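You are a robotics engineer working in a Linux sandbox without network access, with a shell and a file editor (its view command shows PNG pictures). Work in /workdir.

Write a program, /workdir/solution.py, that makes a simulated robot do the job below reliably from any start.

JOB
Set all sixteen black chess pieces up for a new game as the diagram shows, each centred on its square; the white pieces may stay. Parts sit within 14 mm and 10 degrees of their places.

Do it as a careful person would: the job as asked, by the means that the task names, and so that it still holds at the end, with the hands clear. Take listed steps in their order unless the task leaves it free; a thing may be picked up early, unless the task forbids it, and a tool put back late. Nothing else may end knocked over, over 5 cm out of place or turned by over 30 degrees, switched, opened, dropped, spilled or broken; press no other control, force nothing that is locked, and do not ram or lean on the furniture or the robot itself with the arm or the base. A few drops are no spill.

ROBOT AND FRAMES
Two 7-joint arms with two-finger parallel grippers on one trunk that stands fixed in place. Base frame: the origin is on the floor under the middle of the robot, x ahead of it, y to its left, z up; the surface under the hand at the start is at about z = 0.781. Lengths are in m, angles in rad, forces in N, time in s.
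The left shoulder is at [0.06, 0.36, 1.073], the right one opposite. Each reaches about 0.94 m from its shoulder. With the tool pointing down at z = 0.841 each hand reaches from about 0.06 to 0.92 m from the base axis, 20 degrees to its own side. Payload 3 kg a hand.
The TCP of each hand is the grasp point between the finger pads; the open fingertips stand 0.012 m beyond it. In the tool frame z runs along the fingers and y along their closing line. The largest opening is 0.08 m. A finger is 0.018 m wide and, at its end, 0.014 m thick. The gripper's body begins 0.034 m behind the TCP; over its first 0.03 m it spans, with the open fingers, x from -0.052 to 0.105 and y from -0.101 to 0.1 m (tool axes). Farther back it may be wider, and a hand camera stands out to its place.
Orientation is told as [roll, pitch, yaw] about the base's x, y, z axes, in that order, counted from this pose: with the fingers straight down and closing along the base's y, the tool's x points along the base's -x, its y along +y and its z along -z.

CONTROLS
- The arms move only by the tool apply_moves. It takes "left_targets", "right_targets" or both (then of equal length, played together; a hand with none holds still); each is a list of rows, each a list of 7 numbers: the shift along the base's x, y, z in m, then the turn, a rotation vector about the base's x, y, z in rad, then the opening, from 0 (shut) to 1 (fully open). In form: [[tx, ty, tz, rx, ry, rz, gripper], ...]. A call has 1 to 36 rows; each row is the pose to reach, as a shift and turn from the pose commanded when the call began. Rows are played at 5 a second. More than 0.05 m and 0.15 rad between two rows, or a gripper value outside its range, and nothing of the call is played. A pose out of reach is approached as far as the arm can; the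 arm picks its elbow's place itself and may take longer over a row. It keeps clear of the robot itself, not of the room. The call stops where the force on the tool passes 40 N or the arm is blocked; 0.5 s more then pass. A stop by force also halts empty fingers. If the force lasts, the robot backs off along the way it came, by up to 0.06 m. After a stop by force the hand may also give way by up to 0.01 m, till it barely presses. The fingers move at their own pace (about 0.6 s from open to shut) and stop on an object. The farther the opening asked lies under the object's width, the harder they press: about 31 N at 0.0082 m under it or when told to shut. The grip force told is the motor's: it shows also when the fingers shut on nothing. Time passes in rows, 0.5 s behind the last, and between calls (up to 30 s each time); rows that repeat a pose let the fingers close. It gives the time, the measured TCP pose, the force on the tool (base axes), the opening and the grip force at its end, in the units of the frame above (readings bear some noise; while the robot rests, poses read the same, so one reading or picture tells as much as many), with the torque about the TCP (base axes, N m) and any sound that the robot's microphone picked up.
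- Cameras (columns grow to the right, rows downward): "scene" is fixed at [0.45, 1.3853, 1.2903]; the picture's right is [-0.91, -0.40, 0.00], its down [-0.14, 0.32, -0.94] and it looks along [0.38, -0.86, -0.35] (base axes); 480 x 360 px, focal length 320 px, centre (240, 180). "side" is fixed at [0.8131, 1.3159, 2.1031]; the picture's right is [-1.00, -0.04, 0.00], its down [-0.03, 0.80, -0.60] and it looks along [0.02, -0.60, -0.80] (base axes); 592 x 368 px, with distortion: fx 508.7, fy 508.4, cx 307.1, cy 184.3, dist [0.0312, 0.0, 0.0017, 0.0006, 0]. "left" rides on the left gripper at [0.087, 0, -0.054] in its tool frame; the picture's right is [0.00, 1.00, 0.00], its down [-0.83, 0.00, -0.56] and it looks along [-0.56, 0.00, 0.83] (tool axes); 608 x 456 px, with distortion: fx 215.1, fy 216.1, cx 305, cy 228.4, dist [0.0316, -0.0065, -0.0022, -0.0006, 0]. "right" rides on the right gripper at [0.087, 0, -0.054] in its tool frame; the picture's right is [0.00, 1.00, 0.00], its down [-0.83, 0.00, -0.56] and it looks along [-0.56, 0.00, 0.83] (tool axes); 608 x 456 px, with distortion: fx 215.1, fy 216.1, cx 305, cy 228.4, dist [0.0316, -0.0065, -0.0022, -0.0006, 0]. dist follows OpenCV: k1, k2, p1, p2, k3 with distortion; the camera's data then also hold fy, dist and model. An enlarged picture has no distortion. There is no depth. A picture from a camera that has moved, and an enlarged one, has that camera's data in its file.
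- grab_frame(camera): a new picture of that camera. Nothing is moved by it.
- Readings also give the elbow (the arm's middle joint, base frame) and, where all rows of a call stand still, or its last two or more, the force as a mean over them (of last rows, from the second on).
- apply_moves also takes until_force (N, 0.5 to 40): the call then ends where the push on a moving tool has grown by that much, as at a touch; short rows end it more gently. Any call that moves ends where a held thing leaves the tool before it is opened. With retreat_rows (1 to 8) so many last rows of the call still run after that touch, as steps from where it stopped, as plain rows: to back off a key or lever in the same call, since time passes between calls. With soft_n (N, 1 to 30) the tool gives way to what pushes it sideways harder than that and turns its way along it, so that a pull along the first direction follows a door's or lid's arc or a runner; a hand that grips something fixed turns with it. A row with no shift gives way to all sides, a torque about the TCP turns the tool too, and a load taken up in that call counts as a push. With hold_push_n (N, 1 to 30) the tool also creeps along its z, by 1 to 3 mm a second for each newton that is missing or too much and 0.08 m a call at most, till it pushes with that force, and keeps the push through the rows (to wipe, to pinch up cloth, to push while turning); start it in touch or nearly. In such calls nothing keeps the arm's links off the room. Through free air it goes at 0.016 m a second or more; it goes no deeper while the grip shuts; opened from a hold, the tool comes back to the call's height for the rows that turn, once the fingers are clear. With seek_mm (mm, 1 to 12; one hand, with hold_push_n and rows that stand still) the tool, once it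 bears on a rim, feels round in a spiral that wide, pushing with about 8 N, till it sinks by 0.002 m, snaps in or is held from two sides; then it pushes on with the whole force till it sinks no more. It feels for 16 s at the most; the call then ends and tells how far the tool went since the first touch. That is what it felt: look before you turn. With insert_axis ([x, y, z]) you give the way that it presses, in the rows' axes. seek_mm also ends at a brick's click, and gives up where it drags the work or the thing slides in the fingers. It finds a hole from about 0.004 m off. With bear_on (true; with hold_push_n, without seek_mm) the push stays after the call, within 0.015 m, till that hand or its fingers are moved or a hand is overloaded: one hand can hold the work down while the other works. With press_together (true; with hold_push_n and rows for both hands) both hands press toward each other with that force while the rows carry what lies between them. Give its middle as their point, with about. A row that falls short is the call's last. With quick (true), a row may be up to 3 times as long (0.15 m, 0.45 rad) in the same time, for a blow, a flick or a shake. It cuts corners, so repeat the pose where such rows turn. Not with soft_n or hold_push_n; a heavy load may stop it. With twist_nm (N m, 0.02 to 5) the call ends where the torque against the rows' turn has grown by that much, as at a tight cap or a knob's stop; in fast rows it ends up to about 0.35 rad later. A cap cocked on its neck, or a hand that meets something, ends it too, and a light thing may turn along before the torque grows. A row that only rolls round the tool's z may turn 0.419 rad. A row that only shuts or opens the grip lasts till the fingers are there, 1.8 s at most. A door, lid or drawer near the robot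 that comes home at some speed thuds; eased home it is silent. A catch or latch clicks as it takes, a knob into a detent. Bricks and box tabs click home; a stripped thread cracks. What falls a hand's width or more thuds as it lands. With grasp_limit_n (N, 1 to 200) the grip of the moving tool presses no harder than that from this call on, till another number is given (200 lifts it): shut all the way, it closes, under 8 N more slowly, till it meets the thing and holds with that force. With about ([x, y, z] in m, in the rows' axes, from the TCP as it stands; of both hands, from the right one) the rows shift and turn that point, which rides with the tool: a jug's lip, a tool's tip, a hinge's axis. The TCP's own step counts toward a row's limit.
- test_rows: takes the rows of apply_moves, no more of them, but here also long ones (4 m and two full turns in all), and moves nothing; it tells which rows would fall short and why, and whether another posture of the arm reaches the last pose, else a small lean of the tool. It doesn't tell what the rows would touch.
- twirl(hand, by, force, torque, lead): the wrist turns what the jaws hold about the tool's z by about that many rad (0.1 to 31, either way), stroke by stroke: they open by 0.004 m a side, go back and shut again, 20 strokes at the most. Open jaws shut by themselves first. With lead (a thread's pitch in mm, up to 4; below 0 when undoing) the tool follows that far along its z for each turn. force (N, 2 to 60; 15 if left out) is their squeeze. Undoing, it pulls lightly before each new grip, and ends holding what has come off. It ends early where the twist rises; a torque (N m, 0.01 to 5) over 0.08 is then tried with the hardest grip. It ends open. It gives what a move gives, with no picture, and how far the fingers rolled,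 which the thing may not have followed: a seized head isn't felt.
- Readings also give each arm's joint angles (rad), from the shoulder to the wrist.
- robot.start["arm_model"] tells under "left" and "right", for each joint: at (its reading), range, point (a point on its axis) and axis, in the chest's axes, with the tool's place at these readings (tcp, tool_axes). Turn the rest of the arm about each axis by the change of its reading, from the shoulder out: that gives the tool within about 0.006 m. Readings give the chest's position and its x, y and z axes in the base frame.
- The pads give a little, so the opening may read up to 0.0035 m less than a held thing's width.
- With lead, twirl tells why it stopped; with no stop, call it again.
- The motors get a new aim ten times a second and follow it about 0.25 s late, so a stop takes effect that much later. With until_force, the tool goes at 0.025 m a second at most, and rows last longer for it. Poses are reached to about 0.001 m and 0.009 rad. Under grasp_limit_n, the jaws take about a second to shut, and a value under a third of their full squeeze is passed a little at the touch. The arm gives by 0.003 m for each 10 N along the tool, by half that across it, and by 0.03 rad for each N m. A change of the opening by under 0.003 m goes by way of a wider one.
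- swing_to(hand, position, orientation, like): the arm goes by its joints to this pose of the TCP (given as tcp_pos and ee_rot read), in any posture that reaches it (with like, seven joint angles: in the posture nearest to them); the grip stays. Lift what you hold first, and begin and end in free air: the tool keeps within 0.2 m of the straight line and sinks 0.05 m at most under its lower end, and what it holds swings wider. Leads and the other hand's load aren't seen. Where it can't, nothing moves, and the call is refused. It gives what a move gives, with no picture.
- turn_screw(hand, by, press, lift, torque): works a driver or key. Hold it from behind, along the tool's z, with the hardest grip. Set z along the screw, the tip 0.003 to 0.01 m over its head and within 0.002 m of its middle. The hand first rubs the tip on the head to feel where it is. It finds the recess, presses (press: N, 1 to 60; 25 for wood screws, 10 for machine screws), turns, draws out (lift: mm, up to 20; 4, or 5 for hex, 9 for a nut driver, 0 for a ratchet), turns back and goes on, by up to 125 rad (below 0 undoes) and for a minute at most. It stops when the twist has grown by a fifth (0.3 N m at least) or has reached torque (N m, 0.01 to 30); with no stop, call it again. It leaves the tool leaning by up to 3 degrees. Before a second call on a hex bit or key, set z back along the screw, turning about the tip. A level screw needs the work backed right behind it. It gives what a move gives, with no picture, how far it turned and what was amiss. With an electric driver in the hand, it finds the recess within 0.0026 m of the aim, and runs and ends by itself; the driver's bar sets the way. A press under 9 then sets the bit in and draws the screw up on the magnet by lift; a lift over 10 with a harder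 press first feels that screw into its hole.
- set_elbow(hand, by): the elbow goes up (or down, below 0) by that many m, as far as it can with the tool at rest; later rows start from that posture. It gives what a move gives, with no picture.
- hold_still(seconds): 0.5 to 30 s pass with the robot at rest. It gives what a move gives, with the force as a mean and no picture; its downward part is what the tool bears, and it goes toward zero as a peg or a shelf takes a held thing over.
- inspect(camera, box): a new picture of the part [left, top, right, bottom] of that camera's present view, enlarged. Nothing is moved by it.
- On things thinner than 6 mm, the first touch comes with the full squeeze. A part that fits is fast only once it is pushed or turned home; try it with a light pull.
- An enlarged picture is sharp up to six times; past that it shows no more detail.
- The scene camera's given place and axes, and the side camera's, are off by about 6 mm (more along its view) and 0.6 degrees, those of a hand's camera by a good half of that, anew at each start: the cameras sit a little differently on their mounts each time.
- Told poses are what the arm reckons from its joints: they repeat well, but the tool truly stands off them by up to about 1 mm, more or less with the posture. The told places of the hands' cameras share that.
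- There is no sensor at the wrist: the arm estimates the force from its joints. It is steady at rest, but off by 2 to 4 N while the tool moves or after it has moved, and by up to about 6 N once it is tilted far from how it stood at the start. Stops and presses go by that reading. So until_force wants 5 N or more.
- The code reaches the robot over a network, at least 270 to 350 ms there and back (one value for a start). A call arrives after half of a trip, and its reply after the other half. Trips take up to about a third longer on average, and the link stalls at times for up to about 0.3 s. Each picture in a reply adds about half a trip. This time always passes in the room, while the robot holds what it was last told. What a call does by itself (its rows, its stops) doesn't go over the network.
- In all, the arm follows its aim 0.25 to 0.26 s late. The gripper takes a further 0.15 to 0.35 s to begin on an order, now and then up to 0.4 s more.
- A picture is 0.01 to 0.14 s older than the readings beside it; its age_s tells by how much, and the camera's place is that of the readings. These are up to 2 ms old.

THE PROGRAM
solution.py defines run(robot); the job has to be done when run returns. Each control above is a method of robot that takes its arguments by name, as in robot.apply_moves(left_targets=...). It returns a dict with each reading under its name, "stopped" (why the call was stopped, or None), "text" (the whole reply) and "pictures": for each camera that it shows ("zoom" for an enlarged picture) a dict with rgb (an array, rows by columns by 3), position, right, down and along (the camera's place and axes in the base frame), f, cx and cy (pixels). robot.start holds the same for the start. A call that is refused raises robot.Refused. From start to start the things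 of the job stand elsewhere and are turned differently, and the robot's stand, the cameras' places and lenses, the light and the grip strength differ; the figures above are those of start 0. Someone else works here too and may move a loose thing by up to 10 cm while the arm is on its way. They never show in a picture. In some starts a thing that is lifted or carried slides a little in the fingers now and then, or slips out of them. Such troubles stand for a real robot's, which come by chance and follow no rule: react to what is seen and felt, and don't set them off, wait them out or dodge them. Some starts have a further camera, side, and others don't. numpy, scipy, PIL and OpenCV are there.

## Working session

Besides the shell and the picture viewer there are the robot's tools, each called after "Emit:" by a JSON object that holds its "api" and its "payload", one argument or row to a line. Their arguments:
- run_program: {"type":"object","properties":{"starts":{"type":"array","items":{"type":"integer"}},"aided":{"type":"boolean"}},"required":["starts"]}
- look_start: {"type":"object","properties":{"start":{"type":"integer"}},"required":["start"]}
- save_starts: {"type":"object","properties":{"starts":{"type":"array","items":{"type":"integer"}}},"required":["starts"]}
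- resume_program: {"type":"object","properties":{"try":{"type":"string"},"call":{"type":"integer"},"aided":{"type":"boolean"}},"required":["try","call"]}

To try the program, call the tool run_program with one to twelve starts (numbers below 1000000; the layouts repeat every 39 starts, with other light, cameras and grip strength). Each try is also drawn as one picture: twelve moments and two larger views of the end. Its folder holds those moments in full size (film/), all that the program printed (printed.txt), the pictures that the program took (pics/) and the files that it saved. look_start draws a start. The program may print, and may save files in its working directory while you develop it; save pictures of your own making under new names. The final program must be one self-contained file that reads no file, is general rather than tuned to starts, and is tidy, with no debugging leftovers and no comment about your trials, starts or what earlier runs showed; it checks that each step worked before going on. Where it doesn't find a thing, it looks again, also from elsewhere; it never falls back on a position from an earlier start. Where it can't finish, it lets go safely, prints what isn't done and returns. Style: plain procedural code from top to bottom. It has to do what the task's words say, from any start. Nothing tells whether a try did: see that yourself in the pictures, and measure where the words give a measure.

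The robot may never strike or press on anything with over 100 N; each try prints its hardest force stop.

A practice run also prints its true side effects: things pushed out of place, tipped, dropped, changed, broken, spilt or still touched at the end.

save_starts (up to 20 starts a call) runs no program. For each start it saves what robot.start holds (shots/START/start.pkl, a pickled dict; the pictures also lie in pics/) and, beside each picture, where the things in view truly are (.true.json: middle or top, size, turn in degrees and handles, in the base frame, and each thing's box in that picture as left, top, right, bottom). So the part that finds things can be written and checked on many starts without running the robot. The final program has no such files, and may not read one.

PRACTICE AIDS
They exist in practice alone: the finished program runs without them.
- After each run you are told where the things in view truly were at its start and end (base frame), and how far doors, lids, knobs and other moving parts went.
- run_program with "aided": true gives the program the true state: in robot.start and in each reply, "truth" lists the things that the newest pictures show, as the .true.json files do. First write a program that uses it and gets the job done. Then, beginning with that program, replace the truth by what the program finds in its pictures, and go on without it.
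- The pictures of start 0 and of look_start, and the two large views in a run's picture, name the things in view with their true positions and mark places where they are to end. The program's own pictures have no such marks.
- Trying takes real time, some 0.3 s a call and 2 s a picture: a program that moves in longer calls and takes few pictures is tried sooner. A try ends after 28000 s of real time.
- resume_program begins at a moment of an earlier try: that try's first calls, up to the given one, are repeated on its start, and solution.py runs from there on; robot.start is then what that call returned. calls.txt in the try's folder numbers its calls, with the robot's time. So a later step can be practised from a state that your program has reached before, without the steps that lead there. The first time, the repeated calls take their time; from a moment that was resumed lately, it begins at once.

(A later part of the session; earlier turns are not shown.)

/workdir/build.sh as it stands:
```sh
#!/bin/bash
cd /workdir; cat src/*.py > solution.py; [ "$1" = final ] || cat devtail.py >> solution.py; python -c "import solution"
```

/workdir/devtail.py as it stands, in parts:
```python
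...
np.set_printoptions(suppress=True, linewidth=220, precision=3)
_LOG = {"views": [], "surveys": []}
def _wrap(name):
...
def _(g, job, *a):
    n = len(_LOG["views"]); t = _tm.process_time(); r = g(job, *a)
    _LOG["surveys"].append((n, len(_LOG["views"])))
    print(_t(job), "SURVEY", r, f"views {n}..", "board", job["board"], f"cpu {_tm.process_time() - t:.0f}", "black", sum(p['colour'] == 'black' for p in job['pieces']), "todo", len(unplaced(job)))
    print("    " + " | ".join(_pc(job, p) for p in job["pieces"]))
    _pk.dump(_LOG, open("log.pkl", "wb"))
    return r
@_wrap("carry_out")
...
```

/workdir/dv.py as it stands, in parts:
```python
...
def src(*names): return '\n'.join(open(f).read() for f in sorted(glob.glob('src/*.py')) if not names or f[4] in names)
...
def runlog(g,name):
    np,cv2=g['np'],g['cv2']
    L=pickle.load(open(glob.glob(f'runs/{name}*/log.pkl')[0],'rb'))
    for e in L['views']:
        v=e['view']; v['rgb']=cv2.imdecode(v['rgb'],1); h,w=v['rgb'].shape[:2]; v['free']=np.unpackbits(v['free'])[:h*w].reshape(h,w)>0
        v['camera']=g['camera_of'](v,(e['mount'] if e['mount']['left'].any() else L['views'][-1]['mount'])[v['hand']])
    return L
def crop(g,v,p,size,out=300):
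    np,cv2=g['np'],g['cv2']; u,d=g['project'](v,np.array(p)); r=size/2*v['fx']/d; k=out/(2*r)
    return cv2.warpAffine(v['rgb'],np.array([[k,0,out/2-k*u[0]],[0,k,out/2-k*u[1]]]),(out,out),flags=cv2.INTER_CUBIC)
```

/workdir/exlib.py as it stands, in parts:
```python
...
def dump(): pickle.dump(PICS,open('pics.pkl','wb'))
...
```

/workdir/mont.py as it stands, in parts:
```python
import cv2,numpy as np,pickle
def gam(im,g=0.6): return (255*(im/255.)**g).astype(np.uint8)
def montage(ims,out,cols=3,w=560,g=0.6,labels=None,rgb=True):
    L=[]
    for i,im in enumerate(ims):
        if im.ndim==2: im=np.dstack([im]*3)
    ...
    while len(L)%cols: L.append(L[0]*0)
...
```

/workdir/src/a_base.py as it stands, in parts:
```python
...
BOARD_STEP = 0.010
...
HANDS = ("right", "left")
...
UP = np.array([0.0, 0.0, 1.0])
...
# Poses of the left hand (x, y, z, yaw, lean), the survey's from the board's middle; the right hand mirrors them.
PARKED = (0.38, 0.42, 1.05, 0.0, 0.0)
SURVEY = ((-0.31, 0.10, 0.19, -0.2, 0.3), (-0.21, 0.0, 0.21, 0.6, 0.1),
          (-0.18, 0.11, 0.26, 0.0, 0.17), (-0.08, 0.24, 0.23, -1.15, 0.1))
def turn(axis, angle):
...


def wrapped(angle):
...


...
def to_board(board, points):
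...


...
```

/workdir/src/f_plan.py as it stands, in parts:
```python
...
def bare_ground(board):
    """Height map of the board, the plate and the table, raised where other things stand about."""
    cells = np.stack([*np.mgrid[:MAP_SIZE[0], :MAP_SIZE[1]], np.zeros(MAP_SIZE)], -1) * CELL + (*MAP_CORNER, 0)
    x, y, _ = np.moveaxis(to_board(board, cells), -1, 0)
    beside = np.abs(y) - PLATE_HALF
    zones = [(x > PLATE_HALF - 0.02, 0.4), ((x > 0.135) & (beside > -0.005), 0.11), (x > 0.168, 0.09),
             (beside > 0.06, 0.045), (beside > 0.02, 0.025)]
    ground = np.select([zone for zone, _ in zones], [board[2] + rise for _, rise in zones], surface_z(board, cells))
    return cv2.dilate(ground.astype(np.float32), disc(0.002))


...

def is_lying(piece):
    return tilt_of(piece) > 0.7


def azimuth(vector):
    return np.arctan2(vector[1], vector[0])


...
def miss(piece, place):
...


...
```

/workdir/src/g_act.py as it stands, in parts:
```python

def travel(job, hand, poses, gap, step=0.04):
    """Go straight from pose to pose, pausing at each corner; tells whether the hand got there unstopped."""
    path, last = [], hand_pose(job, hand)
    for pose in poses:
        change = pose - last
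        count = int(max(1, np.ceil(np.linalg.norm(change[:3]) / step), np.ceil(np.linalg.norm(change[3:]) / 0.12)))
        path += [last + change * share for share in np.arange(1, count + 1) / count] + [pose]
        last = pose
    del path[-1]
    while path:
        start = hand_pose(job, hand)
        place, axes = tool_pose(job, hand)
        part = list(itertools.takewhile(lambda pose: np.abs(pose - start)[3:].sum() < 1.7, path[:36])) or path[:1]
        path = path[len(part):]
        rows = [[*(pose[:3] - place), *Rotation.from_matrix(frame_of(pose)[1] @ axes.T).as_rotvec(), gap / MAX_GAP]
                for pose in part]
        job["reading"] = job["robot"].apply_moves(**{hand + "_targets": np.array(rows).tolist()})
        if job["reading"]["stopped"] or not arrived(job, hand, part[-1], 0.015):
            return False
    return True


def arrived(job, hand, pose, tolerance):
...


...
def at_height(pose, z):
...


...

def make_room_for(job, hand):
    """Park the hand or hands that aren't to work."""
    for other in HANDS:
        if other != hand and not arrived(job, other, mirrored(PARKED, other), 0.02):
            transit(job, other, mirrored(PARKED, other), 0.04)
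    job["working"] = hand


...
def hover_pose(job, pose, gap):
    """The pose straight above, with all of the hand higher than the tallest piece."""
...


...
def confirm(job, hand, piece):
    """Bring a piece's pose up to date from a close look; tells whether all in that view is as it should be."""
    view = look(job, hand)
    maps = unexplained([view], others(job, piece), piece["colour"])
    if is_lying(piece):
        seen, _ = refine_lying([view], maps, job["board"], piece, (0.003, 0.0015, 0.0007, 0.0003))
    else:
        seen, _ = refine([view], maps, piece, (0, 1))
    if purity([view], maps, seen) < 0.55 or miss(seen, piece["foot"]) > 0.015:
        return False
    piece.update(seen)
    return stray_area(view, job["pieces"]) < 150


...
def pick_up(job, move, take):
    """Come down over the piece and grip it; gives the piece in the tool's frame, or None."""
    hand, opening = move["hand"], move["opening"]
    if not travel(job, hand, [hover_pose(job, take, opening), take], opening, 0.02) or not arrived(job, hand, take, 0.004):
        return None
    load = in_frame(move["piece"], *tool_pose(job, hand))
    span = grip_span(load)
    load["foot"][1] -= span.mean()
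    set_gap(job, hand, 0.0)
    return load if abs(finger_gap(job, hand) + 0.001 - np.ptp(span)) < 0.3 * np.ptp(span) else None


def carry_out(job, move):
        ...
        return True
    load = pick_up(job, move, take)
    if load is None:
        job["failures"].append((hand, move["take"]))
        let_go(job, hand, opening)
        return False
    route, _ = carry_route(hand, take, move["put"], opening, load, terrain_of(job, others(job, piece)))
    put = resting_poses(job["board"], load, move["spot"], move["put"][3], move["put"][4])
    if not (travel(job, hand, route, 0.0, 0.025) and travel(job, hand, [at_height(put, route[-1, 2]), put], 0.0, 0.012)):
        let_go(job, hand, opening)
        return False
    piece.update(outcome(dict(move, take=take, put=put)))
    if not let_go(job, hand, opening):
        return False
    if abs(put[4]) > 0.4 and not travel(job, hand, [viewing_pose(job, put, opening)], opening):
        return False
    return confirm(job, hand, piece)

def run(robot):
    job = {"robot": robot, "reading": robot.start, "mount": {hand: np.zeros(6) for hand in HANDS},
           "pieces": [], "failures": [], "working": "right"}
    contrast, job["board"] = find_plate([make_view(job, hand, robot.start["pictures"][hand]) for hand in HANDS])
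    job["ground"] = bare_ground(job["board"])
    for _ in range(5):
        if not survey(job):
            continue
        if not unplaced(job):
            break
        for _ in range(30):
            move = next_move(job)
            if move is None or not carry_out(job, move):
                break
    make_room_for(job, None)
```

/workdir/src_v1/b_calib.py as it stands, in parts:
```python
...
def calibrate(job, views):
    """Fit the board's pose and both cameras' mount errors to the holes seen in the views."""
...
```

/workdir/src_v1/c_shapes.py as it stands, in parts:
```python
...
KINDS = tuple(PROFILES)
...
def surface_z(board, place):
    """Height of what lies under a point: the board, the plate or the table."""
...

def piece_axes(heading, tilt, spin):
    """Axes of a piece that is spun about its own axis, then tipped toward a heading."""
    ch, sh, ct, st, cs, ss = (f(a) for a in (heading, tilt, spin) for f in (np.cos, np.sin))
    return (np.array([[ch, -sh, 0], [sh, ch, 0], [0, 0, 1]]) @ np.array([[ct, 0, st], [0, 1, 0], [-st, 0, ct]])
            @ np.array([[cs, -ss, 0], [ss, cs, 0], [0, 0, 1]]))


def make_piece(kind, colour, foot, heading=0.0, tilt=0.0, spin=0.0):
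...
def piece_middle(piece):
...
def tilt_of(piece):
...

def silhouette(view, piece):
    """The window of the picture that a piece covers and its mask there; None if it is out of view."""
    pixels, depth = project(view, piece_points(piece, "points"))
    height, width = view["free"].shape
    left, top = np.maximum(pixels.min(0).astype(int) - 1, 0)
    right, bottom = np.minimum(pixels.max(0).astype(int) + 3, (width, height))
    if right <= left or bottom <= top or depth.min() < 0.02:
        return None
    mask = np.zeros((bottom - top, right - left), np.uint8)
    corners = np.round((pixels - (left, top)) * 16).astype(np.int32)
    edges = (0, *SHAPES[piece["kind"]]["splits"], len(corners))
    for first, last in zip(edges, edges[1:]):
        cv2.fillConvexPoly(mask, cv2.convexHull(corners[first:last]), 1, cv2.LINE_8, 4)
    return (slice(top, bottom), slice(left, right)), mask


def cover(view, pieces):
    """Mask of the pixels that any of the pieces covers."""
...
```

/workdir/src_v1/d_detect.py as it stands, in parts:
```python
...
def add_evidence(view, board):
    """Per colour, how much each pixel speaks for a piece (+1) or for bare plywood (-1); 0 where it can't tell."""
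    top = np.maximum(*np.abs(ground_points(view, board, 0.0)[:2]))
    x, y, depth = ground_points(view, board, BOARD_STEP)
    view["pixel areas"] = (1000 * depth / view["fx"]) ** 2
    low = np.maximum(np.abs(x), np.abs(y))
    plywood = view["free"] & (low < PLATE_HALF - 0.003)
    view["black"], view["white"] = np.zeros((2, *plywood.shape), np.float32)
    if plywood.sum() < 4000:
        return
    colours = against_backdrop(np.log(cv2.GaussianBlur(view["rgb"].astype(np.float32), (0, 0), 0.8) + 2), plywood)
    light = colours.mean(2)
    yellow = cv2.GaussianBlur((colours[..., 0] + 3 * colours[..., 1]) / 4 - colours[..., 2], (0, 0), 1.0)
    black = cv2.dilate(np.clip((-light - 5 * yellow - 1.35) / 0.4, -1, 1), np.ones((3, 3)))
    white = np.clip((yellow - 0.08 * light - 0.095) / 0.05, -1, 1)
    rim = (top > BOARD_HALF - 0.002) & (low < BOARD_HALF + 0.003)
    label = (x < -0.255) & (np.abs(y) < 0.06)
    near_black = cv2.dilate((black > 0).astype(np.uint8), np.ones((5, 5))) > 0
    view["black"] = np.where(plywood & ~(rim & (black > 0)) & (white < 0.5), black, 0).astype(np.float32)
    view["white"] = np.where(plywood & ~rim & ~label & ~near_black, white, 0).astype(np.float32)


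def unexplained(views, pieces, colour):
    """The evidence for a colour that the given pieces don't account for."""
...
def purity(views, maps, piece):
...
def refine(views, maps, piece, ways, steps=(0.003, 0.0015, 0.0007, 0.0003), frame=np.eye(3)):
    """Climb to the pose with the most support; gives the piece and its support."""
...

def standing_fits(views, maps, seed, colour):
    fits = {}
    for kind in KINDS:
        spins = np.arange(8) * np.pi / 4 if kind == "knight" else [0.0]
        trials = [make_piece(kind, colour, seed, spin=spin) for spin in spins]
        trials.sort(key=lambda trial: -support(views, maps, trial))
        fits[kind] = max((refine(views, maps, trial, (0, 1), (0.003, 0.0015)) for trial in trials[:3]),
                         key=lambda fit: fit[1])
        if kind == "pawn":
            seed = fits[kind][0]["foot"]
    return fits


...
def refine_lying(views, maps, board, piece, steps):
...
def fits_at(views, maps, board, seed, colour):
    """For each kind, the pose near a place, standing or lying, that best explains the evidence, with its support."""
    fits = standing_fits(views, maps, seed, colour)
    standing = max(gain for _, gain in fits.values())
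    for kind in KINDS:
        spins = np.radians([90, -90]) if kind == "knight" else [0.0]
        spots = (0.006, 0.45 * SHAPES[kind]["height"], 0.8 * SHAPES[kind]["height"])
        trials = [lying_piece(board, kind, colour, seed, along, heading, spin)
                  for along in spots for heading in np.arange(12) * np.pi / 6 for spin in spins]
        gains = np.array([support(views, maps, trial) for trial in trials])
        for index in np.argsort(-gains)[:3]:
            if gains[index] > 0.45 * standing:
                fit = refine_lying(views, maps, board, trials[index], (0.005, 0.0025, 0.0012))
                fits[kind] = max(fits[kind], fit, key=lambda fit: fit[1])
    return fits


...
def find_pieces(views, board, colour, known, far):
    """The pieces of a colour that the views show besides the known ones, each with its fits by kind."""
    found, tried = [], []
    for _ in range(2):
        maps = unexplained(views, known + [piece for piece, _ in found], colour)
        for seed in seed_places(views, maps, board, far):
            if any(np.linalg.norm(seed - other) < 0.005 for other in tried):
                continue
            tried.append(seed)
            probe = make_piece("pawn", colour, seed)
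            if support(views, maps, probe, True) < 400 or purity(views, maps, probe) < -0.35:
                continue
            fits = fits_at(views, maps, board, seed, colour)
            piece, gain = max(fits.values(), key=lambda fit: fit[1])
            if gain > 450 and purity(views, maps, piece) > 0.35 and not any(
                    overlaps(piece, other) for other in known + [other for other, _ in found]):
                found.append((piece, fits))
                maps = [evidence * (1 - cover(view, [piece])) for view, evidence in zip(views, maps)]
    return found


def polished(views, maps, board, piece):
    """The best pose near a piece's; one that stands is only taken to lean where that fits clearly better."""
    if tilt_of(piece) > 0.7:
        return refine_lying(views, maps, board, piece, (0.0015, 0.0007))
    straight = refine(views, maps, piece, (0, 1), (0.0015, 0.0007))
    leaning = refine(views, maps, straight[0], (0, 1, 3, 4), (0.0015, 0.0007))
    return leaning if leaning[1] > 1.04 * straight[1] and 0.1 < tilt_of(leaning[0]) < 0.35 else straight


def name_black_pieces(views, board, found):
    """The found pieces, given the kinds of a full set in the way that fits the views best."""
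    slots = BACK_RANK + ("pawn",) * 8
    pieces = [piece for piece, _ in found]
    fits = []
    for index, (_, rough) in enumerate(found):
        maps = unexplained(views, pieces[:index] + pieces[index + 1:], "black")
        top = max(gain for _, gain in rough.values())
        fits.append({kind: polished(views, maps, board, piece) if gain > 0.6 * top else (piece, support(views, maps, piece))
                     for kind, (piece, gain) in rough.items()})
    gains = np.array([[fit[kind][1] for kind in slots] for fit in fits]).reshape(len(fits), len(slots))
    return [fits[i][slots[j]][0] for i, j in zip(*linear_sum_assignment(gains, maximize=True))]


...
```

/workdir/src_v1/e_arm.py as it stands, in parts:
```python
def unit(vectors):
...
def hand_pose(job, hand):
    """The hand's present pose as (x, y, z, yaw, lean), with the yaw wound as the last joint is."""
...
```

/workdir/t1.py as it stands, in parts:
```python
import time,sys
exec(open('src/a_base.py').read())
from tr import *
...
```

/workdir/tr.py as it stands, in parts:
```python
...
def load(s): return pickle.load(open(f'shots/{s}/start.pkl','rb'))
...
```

```bash
cd /workdir && sed -n 74,79p runs/008_start25/calls.txt | cut -c1-600; cat > k1.py <<'E'
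from dv import *
exec(src('a','b','c','d','e','f'))
ims=[]
for name,ids in (('008_start25',[32,41]),('008_start22',[36,45,46]),('008_start23',[56,57,59])):
    L=runlog(globals(),name)
    for i in ids:
        e=L['views'][i]; v=e['view']; add_evidence(v,e['board'])
        ks=[p for p in e['pieces'] if p['kind']=='knight' and p['colour']=='black']; p=min(ks,key=lambda p:miss(p,v['tool'][0]))
        c=piece_middle(p)
        ims.append(crop(globals(),v,c,0.11,330))
        ev=np.dstack([(v['black']*127+128).astype(np.uint8)]*3); cs,_=cv2.findContours(cover(v,[p]),cv2.RETR_LIST,cv2.CHAIN_APPROX_NONE); cv2.drawContours(ev,cs,-1,(255,0,0),1)
        ims.append(crop(globals(),dict(v,rgb=ev),c,0.11,330))
montage(ims,'v/a.png',cols=4,w=400,g=0.5)
E
python k1.py; python - <<'E'
import sys; sys.path.insert(0,'/workdir')
import os; os.chdir('/workdir')
from tr import *
for s in range(40):
    d=load(s); print(s,[np.round(d['pictures'][k]['position'],2).tolist() for k in ('scene','side') if k in d['pictures']],end='; ')
E
```

```text
74 179.4 s apply_moves
75 183.3 s apply_moves
76 183.7 s inspect
77 187.6 s apply_moves
78 188.7 s apply_moves
79 190.7 s apply_moves
0 [[0.45, 1.39, 1.29], [0.81, 1.32, 2.1]]; 1 [[0.15, 1.26, 1.17], [0.62, 1.28, 1.55]]; 2 [[0.12, 1.5, 1.31], [0.32, 1.24, 1.92]]; 3 [[0.26, 1.25, 1.23], [-0.11, 1.63, 1.93]]; 4 [[-0.0, 1.13, 1.14], [0.72, -0.4, 1.82]]; 5 [[-0.19, 1.32, 1.56], [0.42, 1.27, 1.52]]; 6 [[0.46, 1.34, 1.14], [1.05, -0.62, 1.5]]; 7 [[-0.03, 1.08, 1.31], [0.72, 1.17, 1.67]]; 8 [[0.43, -0.8, 1.16], [0.76, 1.31, 1.61]]; 9 [[0.35, 1.35, 1.39], [1.44, 1.29, 1.88]]; 10 [[0.2, -0.76, 1.13], [0.68, 1.21, 1.52]]; 11 [[0.66, 1.77, 1.37], [0.8, 1.11, 1.81]]; 12 [[0.6, -0.89, 1.13], [0.51, -0.45, 1.83]]; 13 [[0.28, -1.18, 1.18], [0.24, 1.12, 1.51]]; 14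 [[0.85, 1.81, 1.21], [0.7, 1.01, 1.9]]; 15 [[0.6, 1.47, 1.13], [0.61, 1.19, 1.72]]; 16 [[0.25, 1.62, 1.19], [0.76, 1.11, 1.67]]; 17 [[0.22, 1.6, 1.41], [0.74, 0.94, 1.91]]; 18 [[0.42, 1.29, 1.21], [1.0, -0.78, 1.51]]; 19 [[0.44, 1.29, 1.39], [0.37, 1.82, 1.98]]; 20 [[-0.18, 1.27, 1.49], [0.16, 0.84, 1.74]]; 21 [[0.06, 0.99, 1.35], [0.63, 0.89, 1.84]]; 22 [[0.34, -0.77, 1.18], [0.37, 1.31, 1.88]]; 23 [[0.28, 1.57, 1.26], [0.86, 0.98, 1.8]]; 24 [[0.31, 1.33, 1.35], [0.56, 1.53, 1.86]]; 25 [[0.17, -1.11, 1.19], [0.47, 0.88, 1.9]]; 26 [[0.23, 1.02, 1.39], [0.79, -0.57, 1.75]]; 27 [[0.78, -0.83, 1.19], [0.66, -0.84, 1.91]]; 28 [[0.27, 1.26, 1.35], [0.41, 1.85, 2.0]]; 29 [[0.28, 1.18, 1.14], [0.8, -0.58, 1.74]]; 30 [[0.08, -1.02, 1.22], [0.66, 1.18, 1.71]]; 31 [[0.21, 1.13, 1.39], [0.64, 1.36, 1.9]]; 32 [[0.21, 1.57, 1.16], [0.57, -0.4, 1.84]]; 33 [[0.15, 1.21, 1.43], [0.82, 1.33, 1.53]]; 34 [[0.0, 1.01, 1.27], [0.28, 1.44, 1.67]]; 35 [[0.51, -0.77, 1.4], [0.45, 1.38, 1.86]]; 36 [[0.04, 1.1, 1.25], [0.72, 1.1, 1.73]]; 37 [[0.48, 1.38, 1.36], [0.36, 1.89, 1.99]]; 38 [[-0.14, 1.23, 1.55], [0.73, 1.12, 1.61]]; 39 [[0.42, 2.08, 1.6], [0.84, 1.33, 1.52]]; 
```

View /workdir/v/a.png

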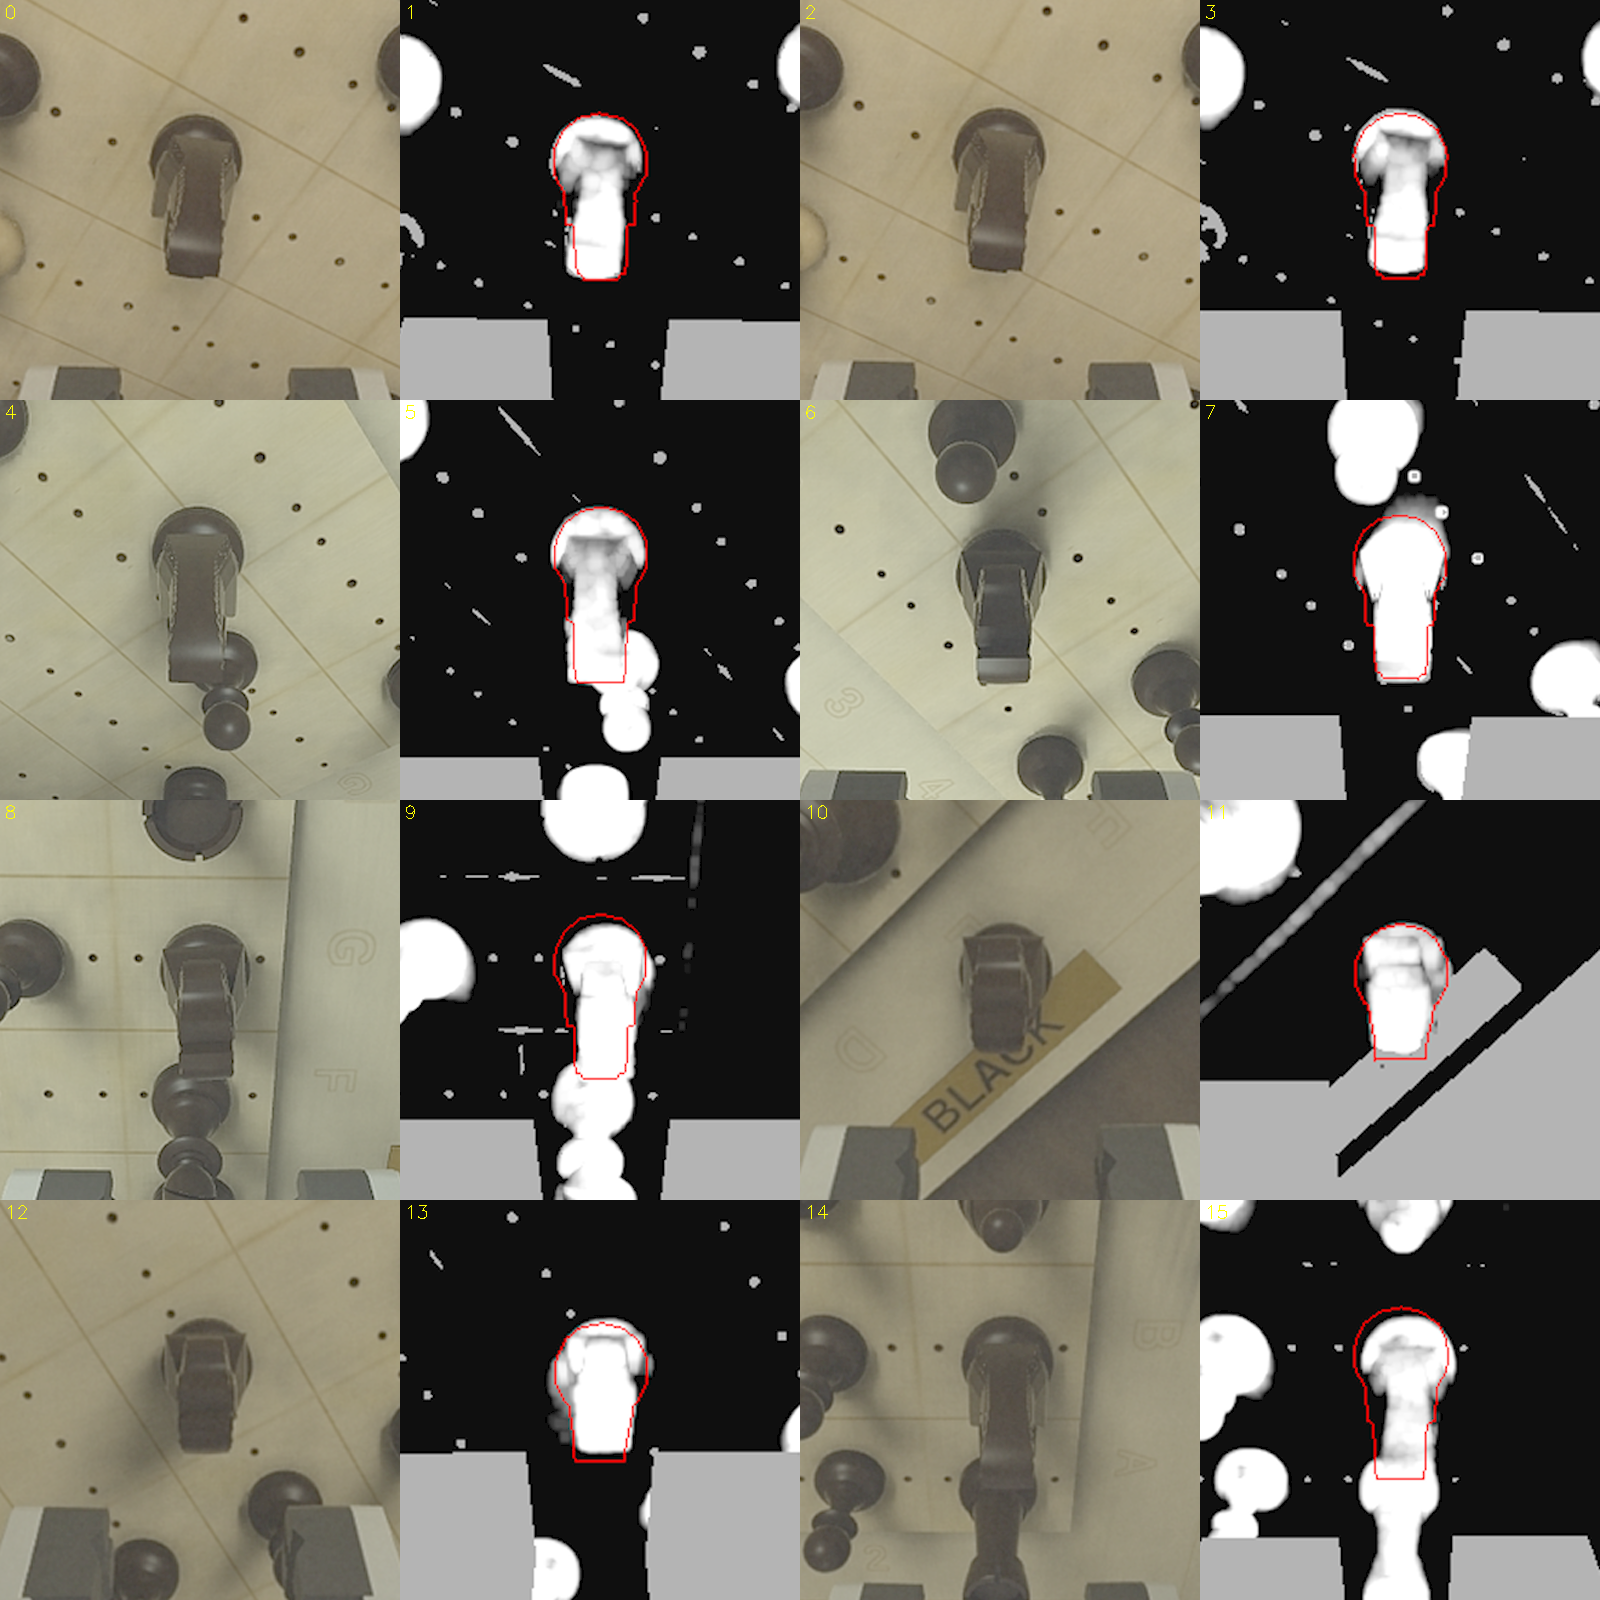

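```bash
cd /workdir && cat > k2.py <<'E'
from dv import *
exec(src('a','b','c','d','e','f'))
ims=[]
for name in ('008_start22','008_start23','008_start7','008_start25'):
    L=runlog(globals(),name)
    for a,z in L['surveys'][:3]:
        E=L['views'][a:z]; V=[e['view'] for e in E]; T=E[-1]['truth']; T=T['things'] if isinstance(T,dict) else T
        job={'board':E[0]['board'].copy(),'mount':E[0]['mount']}; calibrate(job,V); b=job['board']
        for v in V: add_evidence(v,b)
        off=np.r_[b[:2]-np.round(b[:2]*20)/20,0]
        P=[make_piece(t['name'][6:],'black',[*(np.array(t['centre'])+off)[:2],surface_z(b,np.array(t['centre']))],spin=np.radians(t['yaw'])) for t in T if t['tilt']<30]
        for p in P:
            if p['kind']!='knight': continue
            maps=unexplained(V,[q for q in P if q is not p],'black'); r=[]
            for flip in (0,np.pi):
                q,g=refine(V,maps,dict(p,axes=p['axes']@turn(UP,flip)),(0,1)); r.append((round(g),round(np.degrees(wrapped(azimuth(q['axes'][:,0])-azimuth(p['axes'][:,0])-flip))),((q['foot']-p['foot'])@p['axes']*1000).round(1)[:2].tolist()))
                if not flip: best=q
            print(name,a,(to_board(b,p['foot'])*1000).round()[:2],round(np.degrees(azimuth(p['axes'][:,0]))),r,round(r[0][0]/r[1][0],3))
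            for v in V:
                d=unit(piece_middle(p)-v['camera'][0]); 
                if abs(d@p['axes'][:,1])>0.62 and np.linalg.norm(piece_middle(p)-v['camera'][0])<0.4 and silhouette(v,p) and len(ims)<20:
                    im=v['rgb'].copy(); cs,_=cv2.findContours(cover(v,[best]),cv2.RETR_LIST,cv2.CHAIN_APPROX_NONE); cv2.drawContours(im,cs,-1,(255,0,0),1)
                    ims.append(crop(globals(),dict(v,rgb=im),piece_middle(p),0.085,330))
montage(ims,'v/a.png',cols=5,w=330,g=0.5)
E
python k2.py
```

```text
008_start22 0 [ -9. 194.] -86 [(6000, -4, [-2.7, 0.2]), (5705, -25, [-2.2, 0.2])] 1.052
008_start22 0 [ -95. -156.] 143 [(7743, 1, [-1.2, -0.9]), (7568, -2, [0.1, -0.8])] 1.023
008_start22 37 [ -9. 194.] -86 [(7179, 1, [-2.6, 0.2]), (6804, 14, [-2.3, 0.5])] 1.055
008_start22 37 [ -95. -156.] 143 [(7401, 0, [-0.9, -0.7]), (7297, 0, [1.9, -0.5])] 1.014
008_start22 55 [-189.  135.] 87 [(7551, -6, [-1.0, 0.6]), (7262, -15, [-0.0, 0.3])] 1.04
008_start22 55 [-191. -135.] -86 [(7894, 7, [-2.7, -0.1]), (7528, 14, [-1.9, 0.1])] 1.049
008_start23 0 [ -91. -133.] -37 [(6765, 2, [-3.8, 0.0]), (6514, -1, [-2.5, 0.4])] 1.039
008_start23 46 [-250.  -30.] -43 [(9110, -2, [-3.4, 0.9]), (8549, -4, [-2.7, 0.7])] 1.066
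008_start23 46 [-191. -131.] 90 [(8411, 7, [-0.0, 0.4]), (8062, 11, [1.0, 0.7])] 1.043
008_start23 60 [-191.  140.] 90 [(7681, -11, [-1.8, 1.1]), (7560, -15, [-0.7, 0.7])] 1.016
008_start23 60 [-191. -131.] 90 [(8356, 6, [-0.3, 0.4]), (8020, 14, [0.3, 0.6])] 1.042
008_start7 0 [ -4. 181.] 97 [(7618, 11, [-0.6, 0.9]), (7317, -25, [0.2, 1.5])] 1.041
008_start7 0 [ -80. -123.] -145 [(8770, 0, [-2.0, -0.8]), (8189, 4, [-1.1, -1.1])] 1.071
008_start7 46 [-190.  135.] 88 [(7871, -6, [-1.2, 1.1]), (7611, -18, [-0.0, 0.7])] 1.034
008_start7 46 [-189. -134.] 93 [(8304, 7, [-0.8, 0.0]), (7956, 11, [0.7, 0.7])] 1.044
008_start25 0 [ -6. 209.] -149 [(4807, 7, [-2.1, -1.4]), (4573, 9, [-0.9, -1.5])] 1.051
008_start25 0 [ -72. -143.] 111 [(8476, 7, [0.1, 0.4]), (8308, 14, [1.2, 0.3])] 1.02
008_start25 20 [ -5. 209.] -149 [(4815, 11, [-2.1, -1.4]), (4564, 9, [-1.9, -1.6])] 1.055
008_start25 20 [ -72. -143.] 111 [(8850, 11, [0.0, 0.0]), (8590, 13, [0.8, 0.1])] 1.03
008_start25 33 [ -5. 209.] -149 [(5107, 9, [-2.3, -1.7]), (4856, 9, [-1.9, -1.6])] 1.052
008_start25 33 [ -72. -143.] 111 [(8928, 11, [-0.3, 0.1]), (8679, 11, [1.0, 0.7])] 1.029
```

View /workdir/v/a.png

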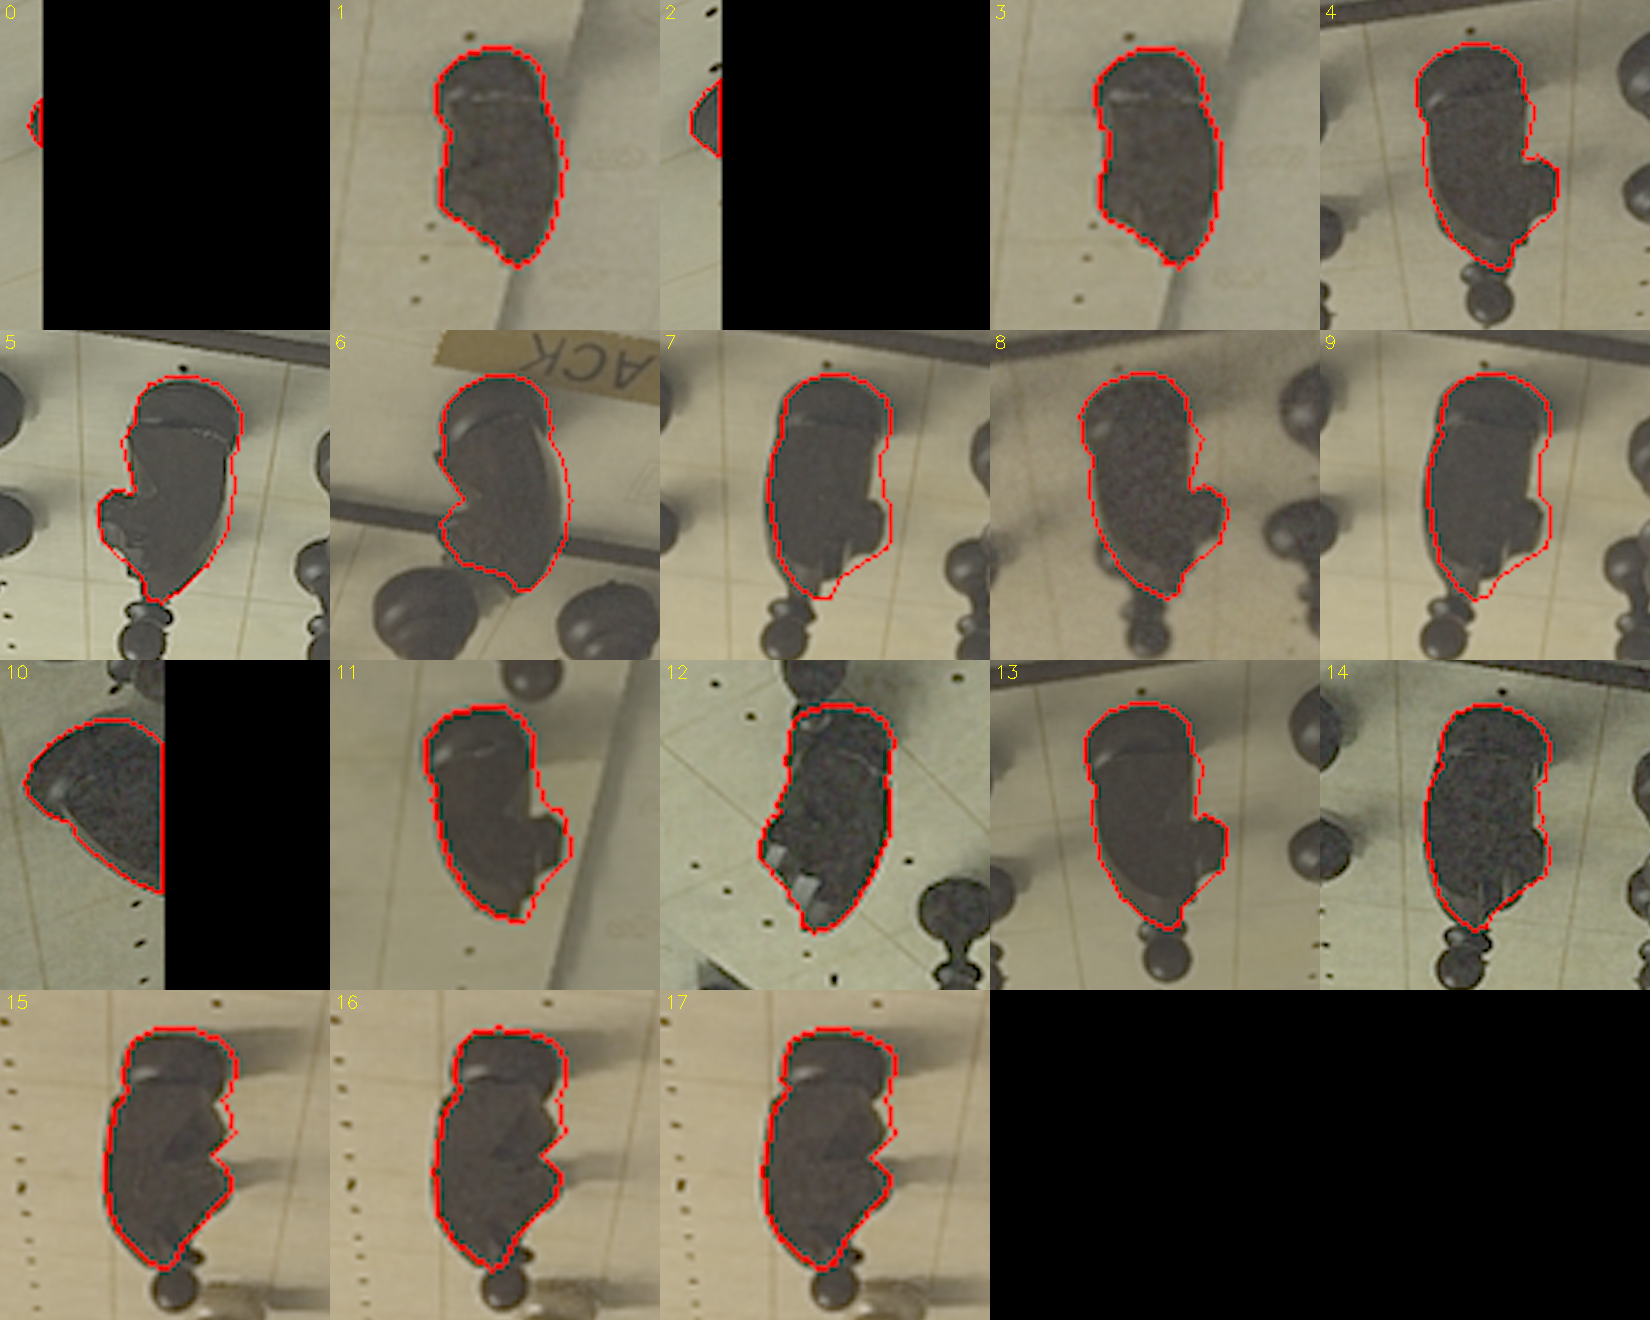

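```bash
cd /workdir && python - <<'E'
s=open('src/d_detect.py').read()
s=s.replace('''    standing = max(gain for _, gain in fits.values())
    for kind in KINDS:
''','''    standing = max(gain for _, gain in fits.values())
    for kind in KINDS if colour == "black" else ():
''')
a=s.index('def polished'); b=s.index('def name_black_pieces')
s=s[:a]+'''def polished(views, maps, board, piece):
    """The best pose near a piece's; one that stands is only taken to lean where that fits clearly better."""
    facings = [piece] + [dict(piece, axes=piece["axes"] @ turn(UP, np.pi))] * (piece["kind"] == "knight")
    if is_lying(piece):
        return best_fit(refine_lying(views, maps, board, facing, (0.0025, 0.0015, 0.0007)) for facing in facings)
    straight = best_fit(refine(views, maps, facing, (0, 1)) for facing in facings)
    leaning = refine(views, maps, straight[0], (0, 1, 3, 4), (0.0015, 0.0007))
    return leaning if leaning[1] > 1.04 * straight[1] and 0.1 < tilt_of(leaning[0]) < 0.35 else straight


'''+s[b:]
s=s.replace('''def standing_fits(''','''def best_fit(fits):
    return max(fits, key=lambda fit: fit[1])


def standing_fits(''')
s=s.replace('''        fits[kind] = max((refine(views, maps, trial, (0, 1), (0.003, 0.0015)) for trial in trials[:3]),
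                         key=lambda fit: fit[1])''','''        fits[kind] = best_fit(refine(views, maps, trial, (0, 1), (0.003, 0.0015)) for trial in trials[:3])''')
s=s.replace('max(fits[kind], fit, key=lambda fit: fit[1])','best_fit([fits[kind], fit])').replace('max(fits.values(), key=lambda fit: fit[1])','best_fit(fits.values())')
s=s.replace('''    label = (x < -0.255) & (np.abs(y) < 0.06)
''','').replace('~rim & ~label & ~near_black','~rim & ~on_label(x, y) & ~near_black')
open('src/d_detect.py','w').write(s)

s=open('src/f_plan.py').read()
s=s.replace('''def is_lying(piece):
    return tilt_of(piece) > 0.7


''','')
s=s.replace('''(beside > 0.06, 0.045), (beside > 0.02, 0.025)]''','''(beside > 0.06, 0.045), (beside > 0.02, 0.025), (on_label(x, y), 0.001 - BOARD_STEP)]''')
open('src/f_plan.py','w').write(s)

s=open('src/c_shapes.py').read()
s=s.replace('''def silhouette(''','''def is_lying(piece):
    return tilt_of(piece) > 0.7


def silhouette(''')
s=s.replace('''def piece_axes(''','''def on_label(x, y):
    """Whether board-frame places are on the strip of tape at the plate's front edge."""
    return (np.abs(x + 0.272) < 0.016) & (np.abs(y) < 0.06)


def piece_axes(''')
open('src/c_shapes.py','w').write(s)

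s=open('src/a_base.py').read()
s=s.replace('PARKED = (0.38, 0.42, 1.05, 0.0, 0.0)','PARKED = (0.60, 0.63, 0.99, 0.0, 0.0)')
open('src/a_base.py','w').write(s)

s=open('src/g_act.py').read()
s=s.replace('''def travel(job, hand, poses, gap, step=0.04):
    """Go straight from pose to pose, pausing at each corner; tells whether the hand got there unstopped."""
    path, last = [], hand_pose(job, hand)
    for pose in poses:
''','''def travel(job, hand, poses, gap, steps=0.04):
    """Go straight from pose to pose, by so many metres a row; tells whether the hand got there unstopped."""
    path, last = [], hand_pose(job, hand)
    for pose, step in zip(poses, np.broadcast_to(steps, len(poses))):
''')
s=s.replace('''    if not travel(job, hand, [hover_pose(job, take, opening), take], opening, 0.02) or not arrived(job, hand, take, 0.004):
        return None
''','''    approach = [hover_pose(job, take, opening), at_height(take, take[2] + 0.01), take]
    if not travel(job, hand, approach, opening, (0.03, 0.02, 0.005)) or not arrived(job, hand, take, 0.004):
        return None
''')
s=s.replace('''    if not (travel(job, hand, route, 0.0, 0.025) and travel(job, hand, [at_height(put, route[-1, 2]), put], 0.0, 0.012)):
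''','''    route[-1, :2] = put[:2]
    if not travel(job, hand, [*route, at_height(put, put[2] + 0.008), put], 0.0, (0.02, 0.025, 0.025, 0.025, 0.02, 0.004)):
''')
s=s.replace('purity([view], maps, seen) < 0.55','purity([view], maps, seen) < 0.2')
s=s.replace('''        make_room_for(job, hand)
        for pose in SURVEY:''','''        make_room_for(job, hand)
        job["reading"] = job["robot"].set_elbow(hand=hand, by=0.15)
        for pose in SURVEY:''')
s=s.replace('for _ in range(5):','for _ in range(8):')
open('src/g_act.py','w').write(s)

s=open('devtail.py').read()
s=s.replace('''_LOG = {"views"''','''_OUT = []
_print = print
def _say(*a): _OUT.append(" ".join(map(str, a)))
_LOG = {"views"''').replace('print(','_say(').replace('_print = _say','_print = print')
s=s.replace('''_say("END calls", _LOG.get("n"), "views", len(_LOG["views"]))''','''open("dev.txt", "w").write("\\n".join(_OUT) + "\\n")
        print("surveys", len(_LOG["surveys"]), "moves", sum(" MOVE " in l for l in _OUT), "failed", sum("FAILED" in l for l in _OUT), "sounds", sum("SOUND" in l for l in _OUT), "stops", sum("travel False" in l for l in _OUT))''')
s=s.replace('''    _pk.dump(_LOG, open("log.pkl", "wb"))
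    return r''','''    _say("    q", [np.round(job["reading"][h + "_joint angles"], 2) for h in HANDS])
    return r''')
open('devtail.py','w').write(s)
E
./build.sh; grep -n "_print\|print(" devtail.py
```

```text
5:np.set_printoptions(suppress=True, linewidth=220, precision=3)
7:_print = print
86:        print("surveys", len(_LOG["surveys"]), "moves", sum(" MOVE " in l for l in _OUT), "failed", sum("FAILED" in l for l in _OUT), "sounds", sum("SOUND" in l for l in _OUT), "stops", sum("travel False" in l for l in _OUT))
```

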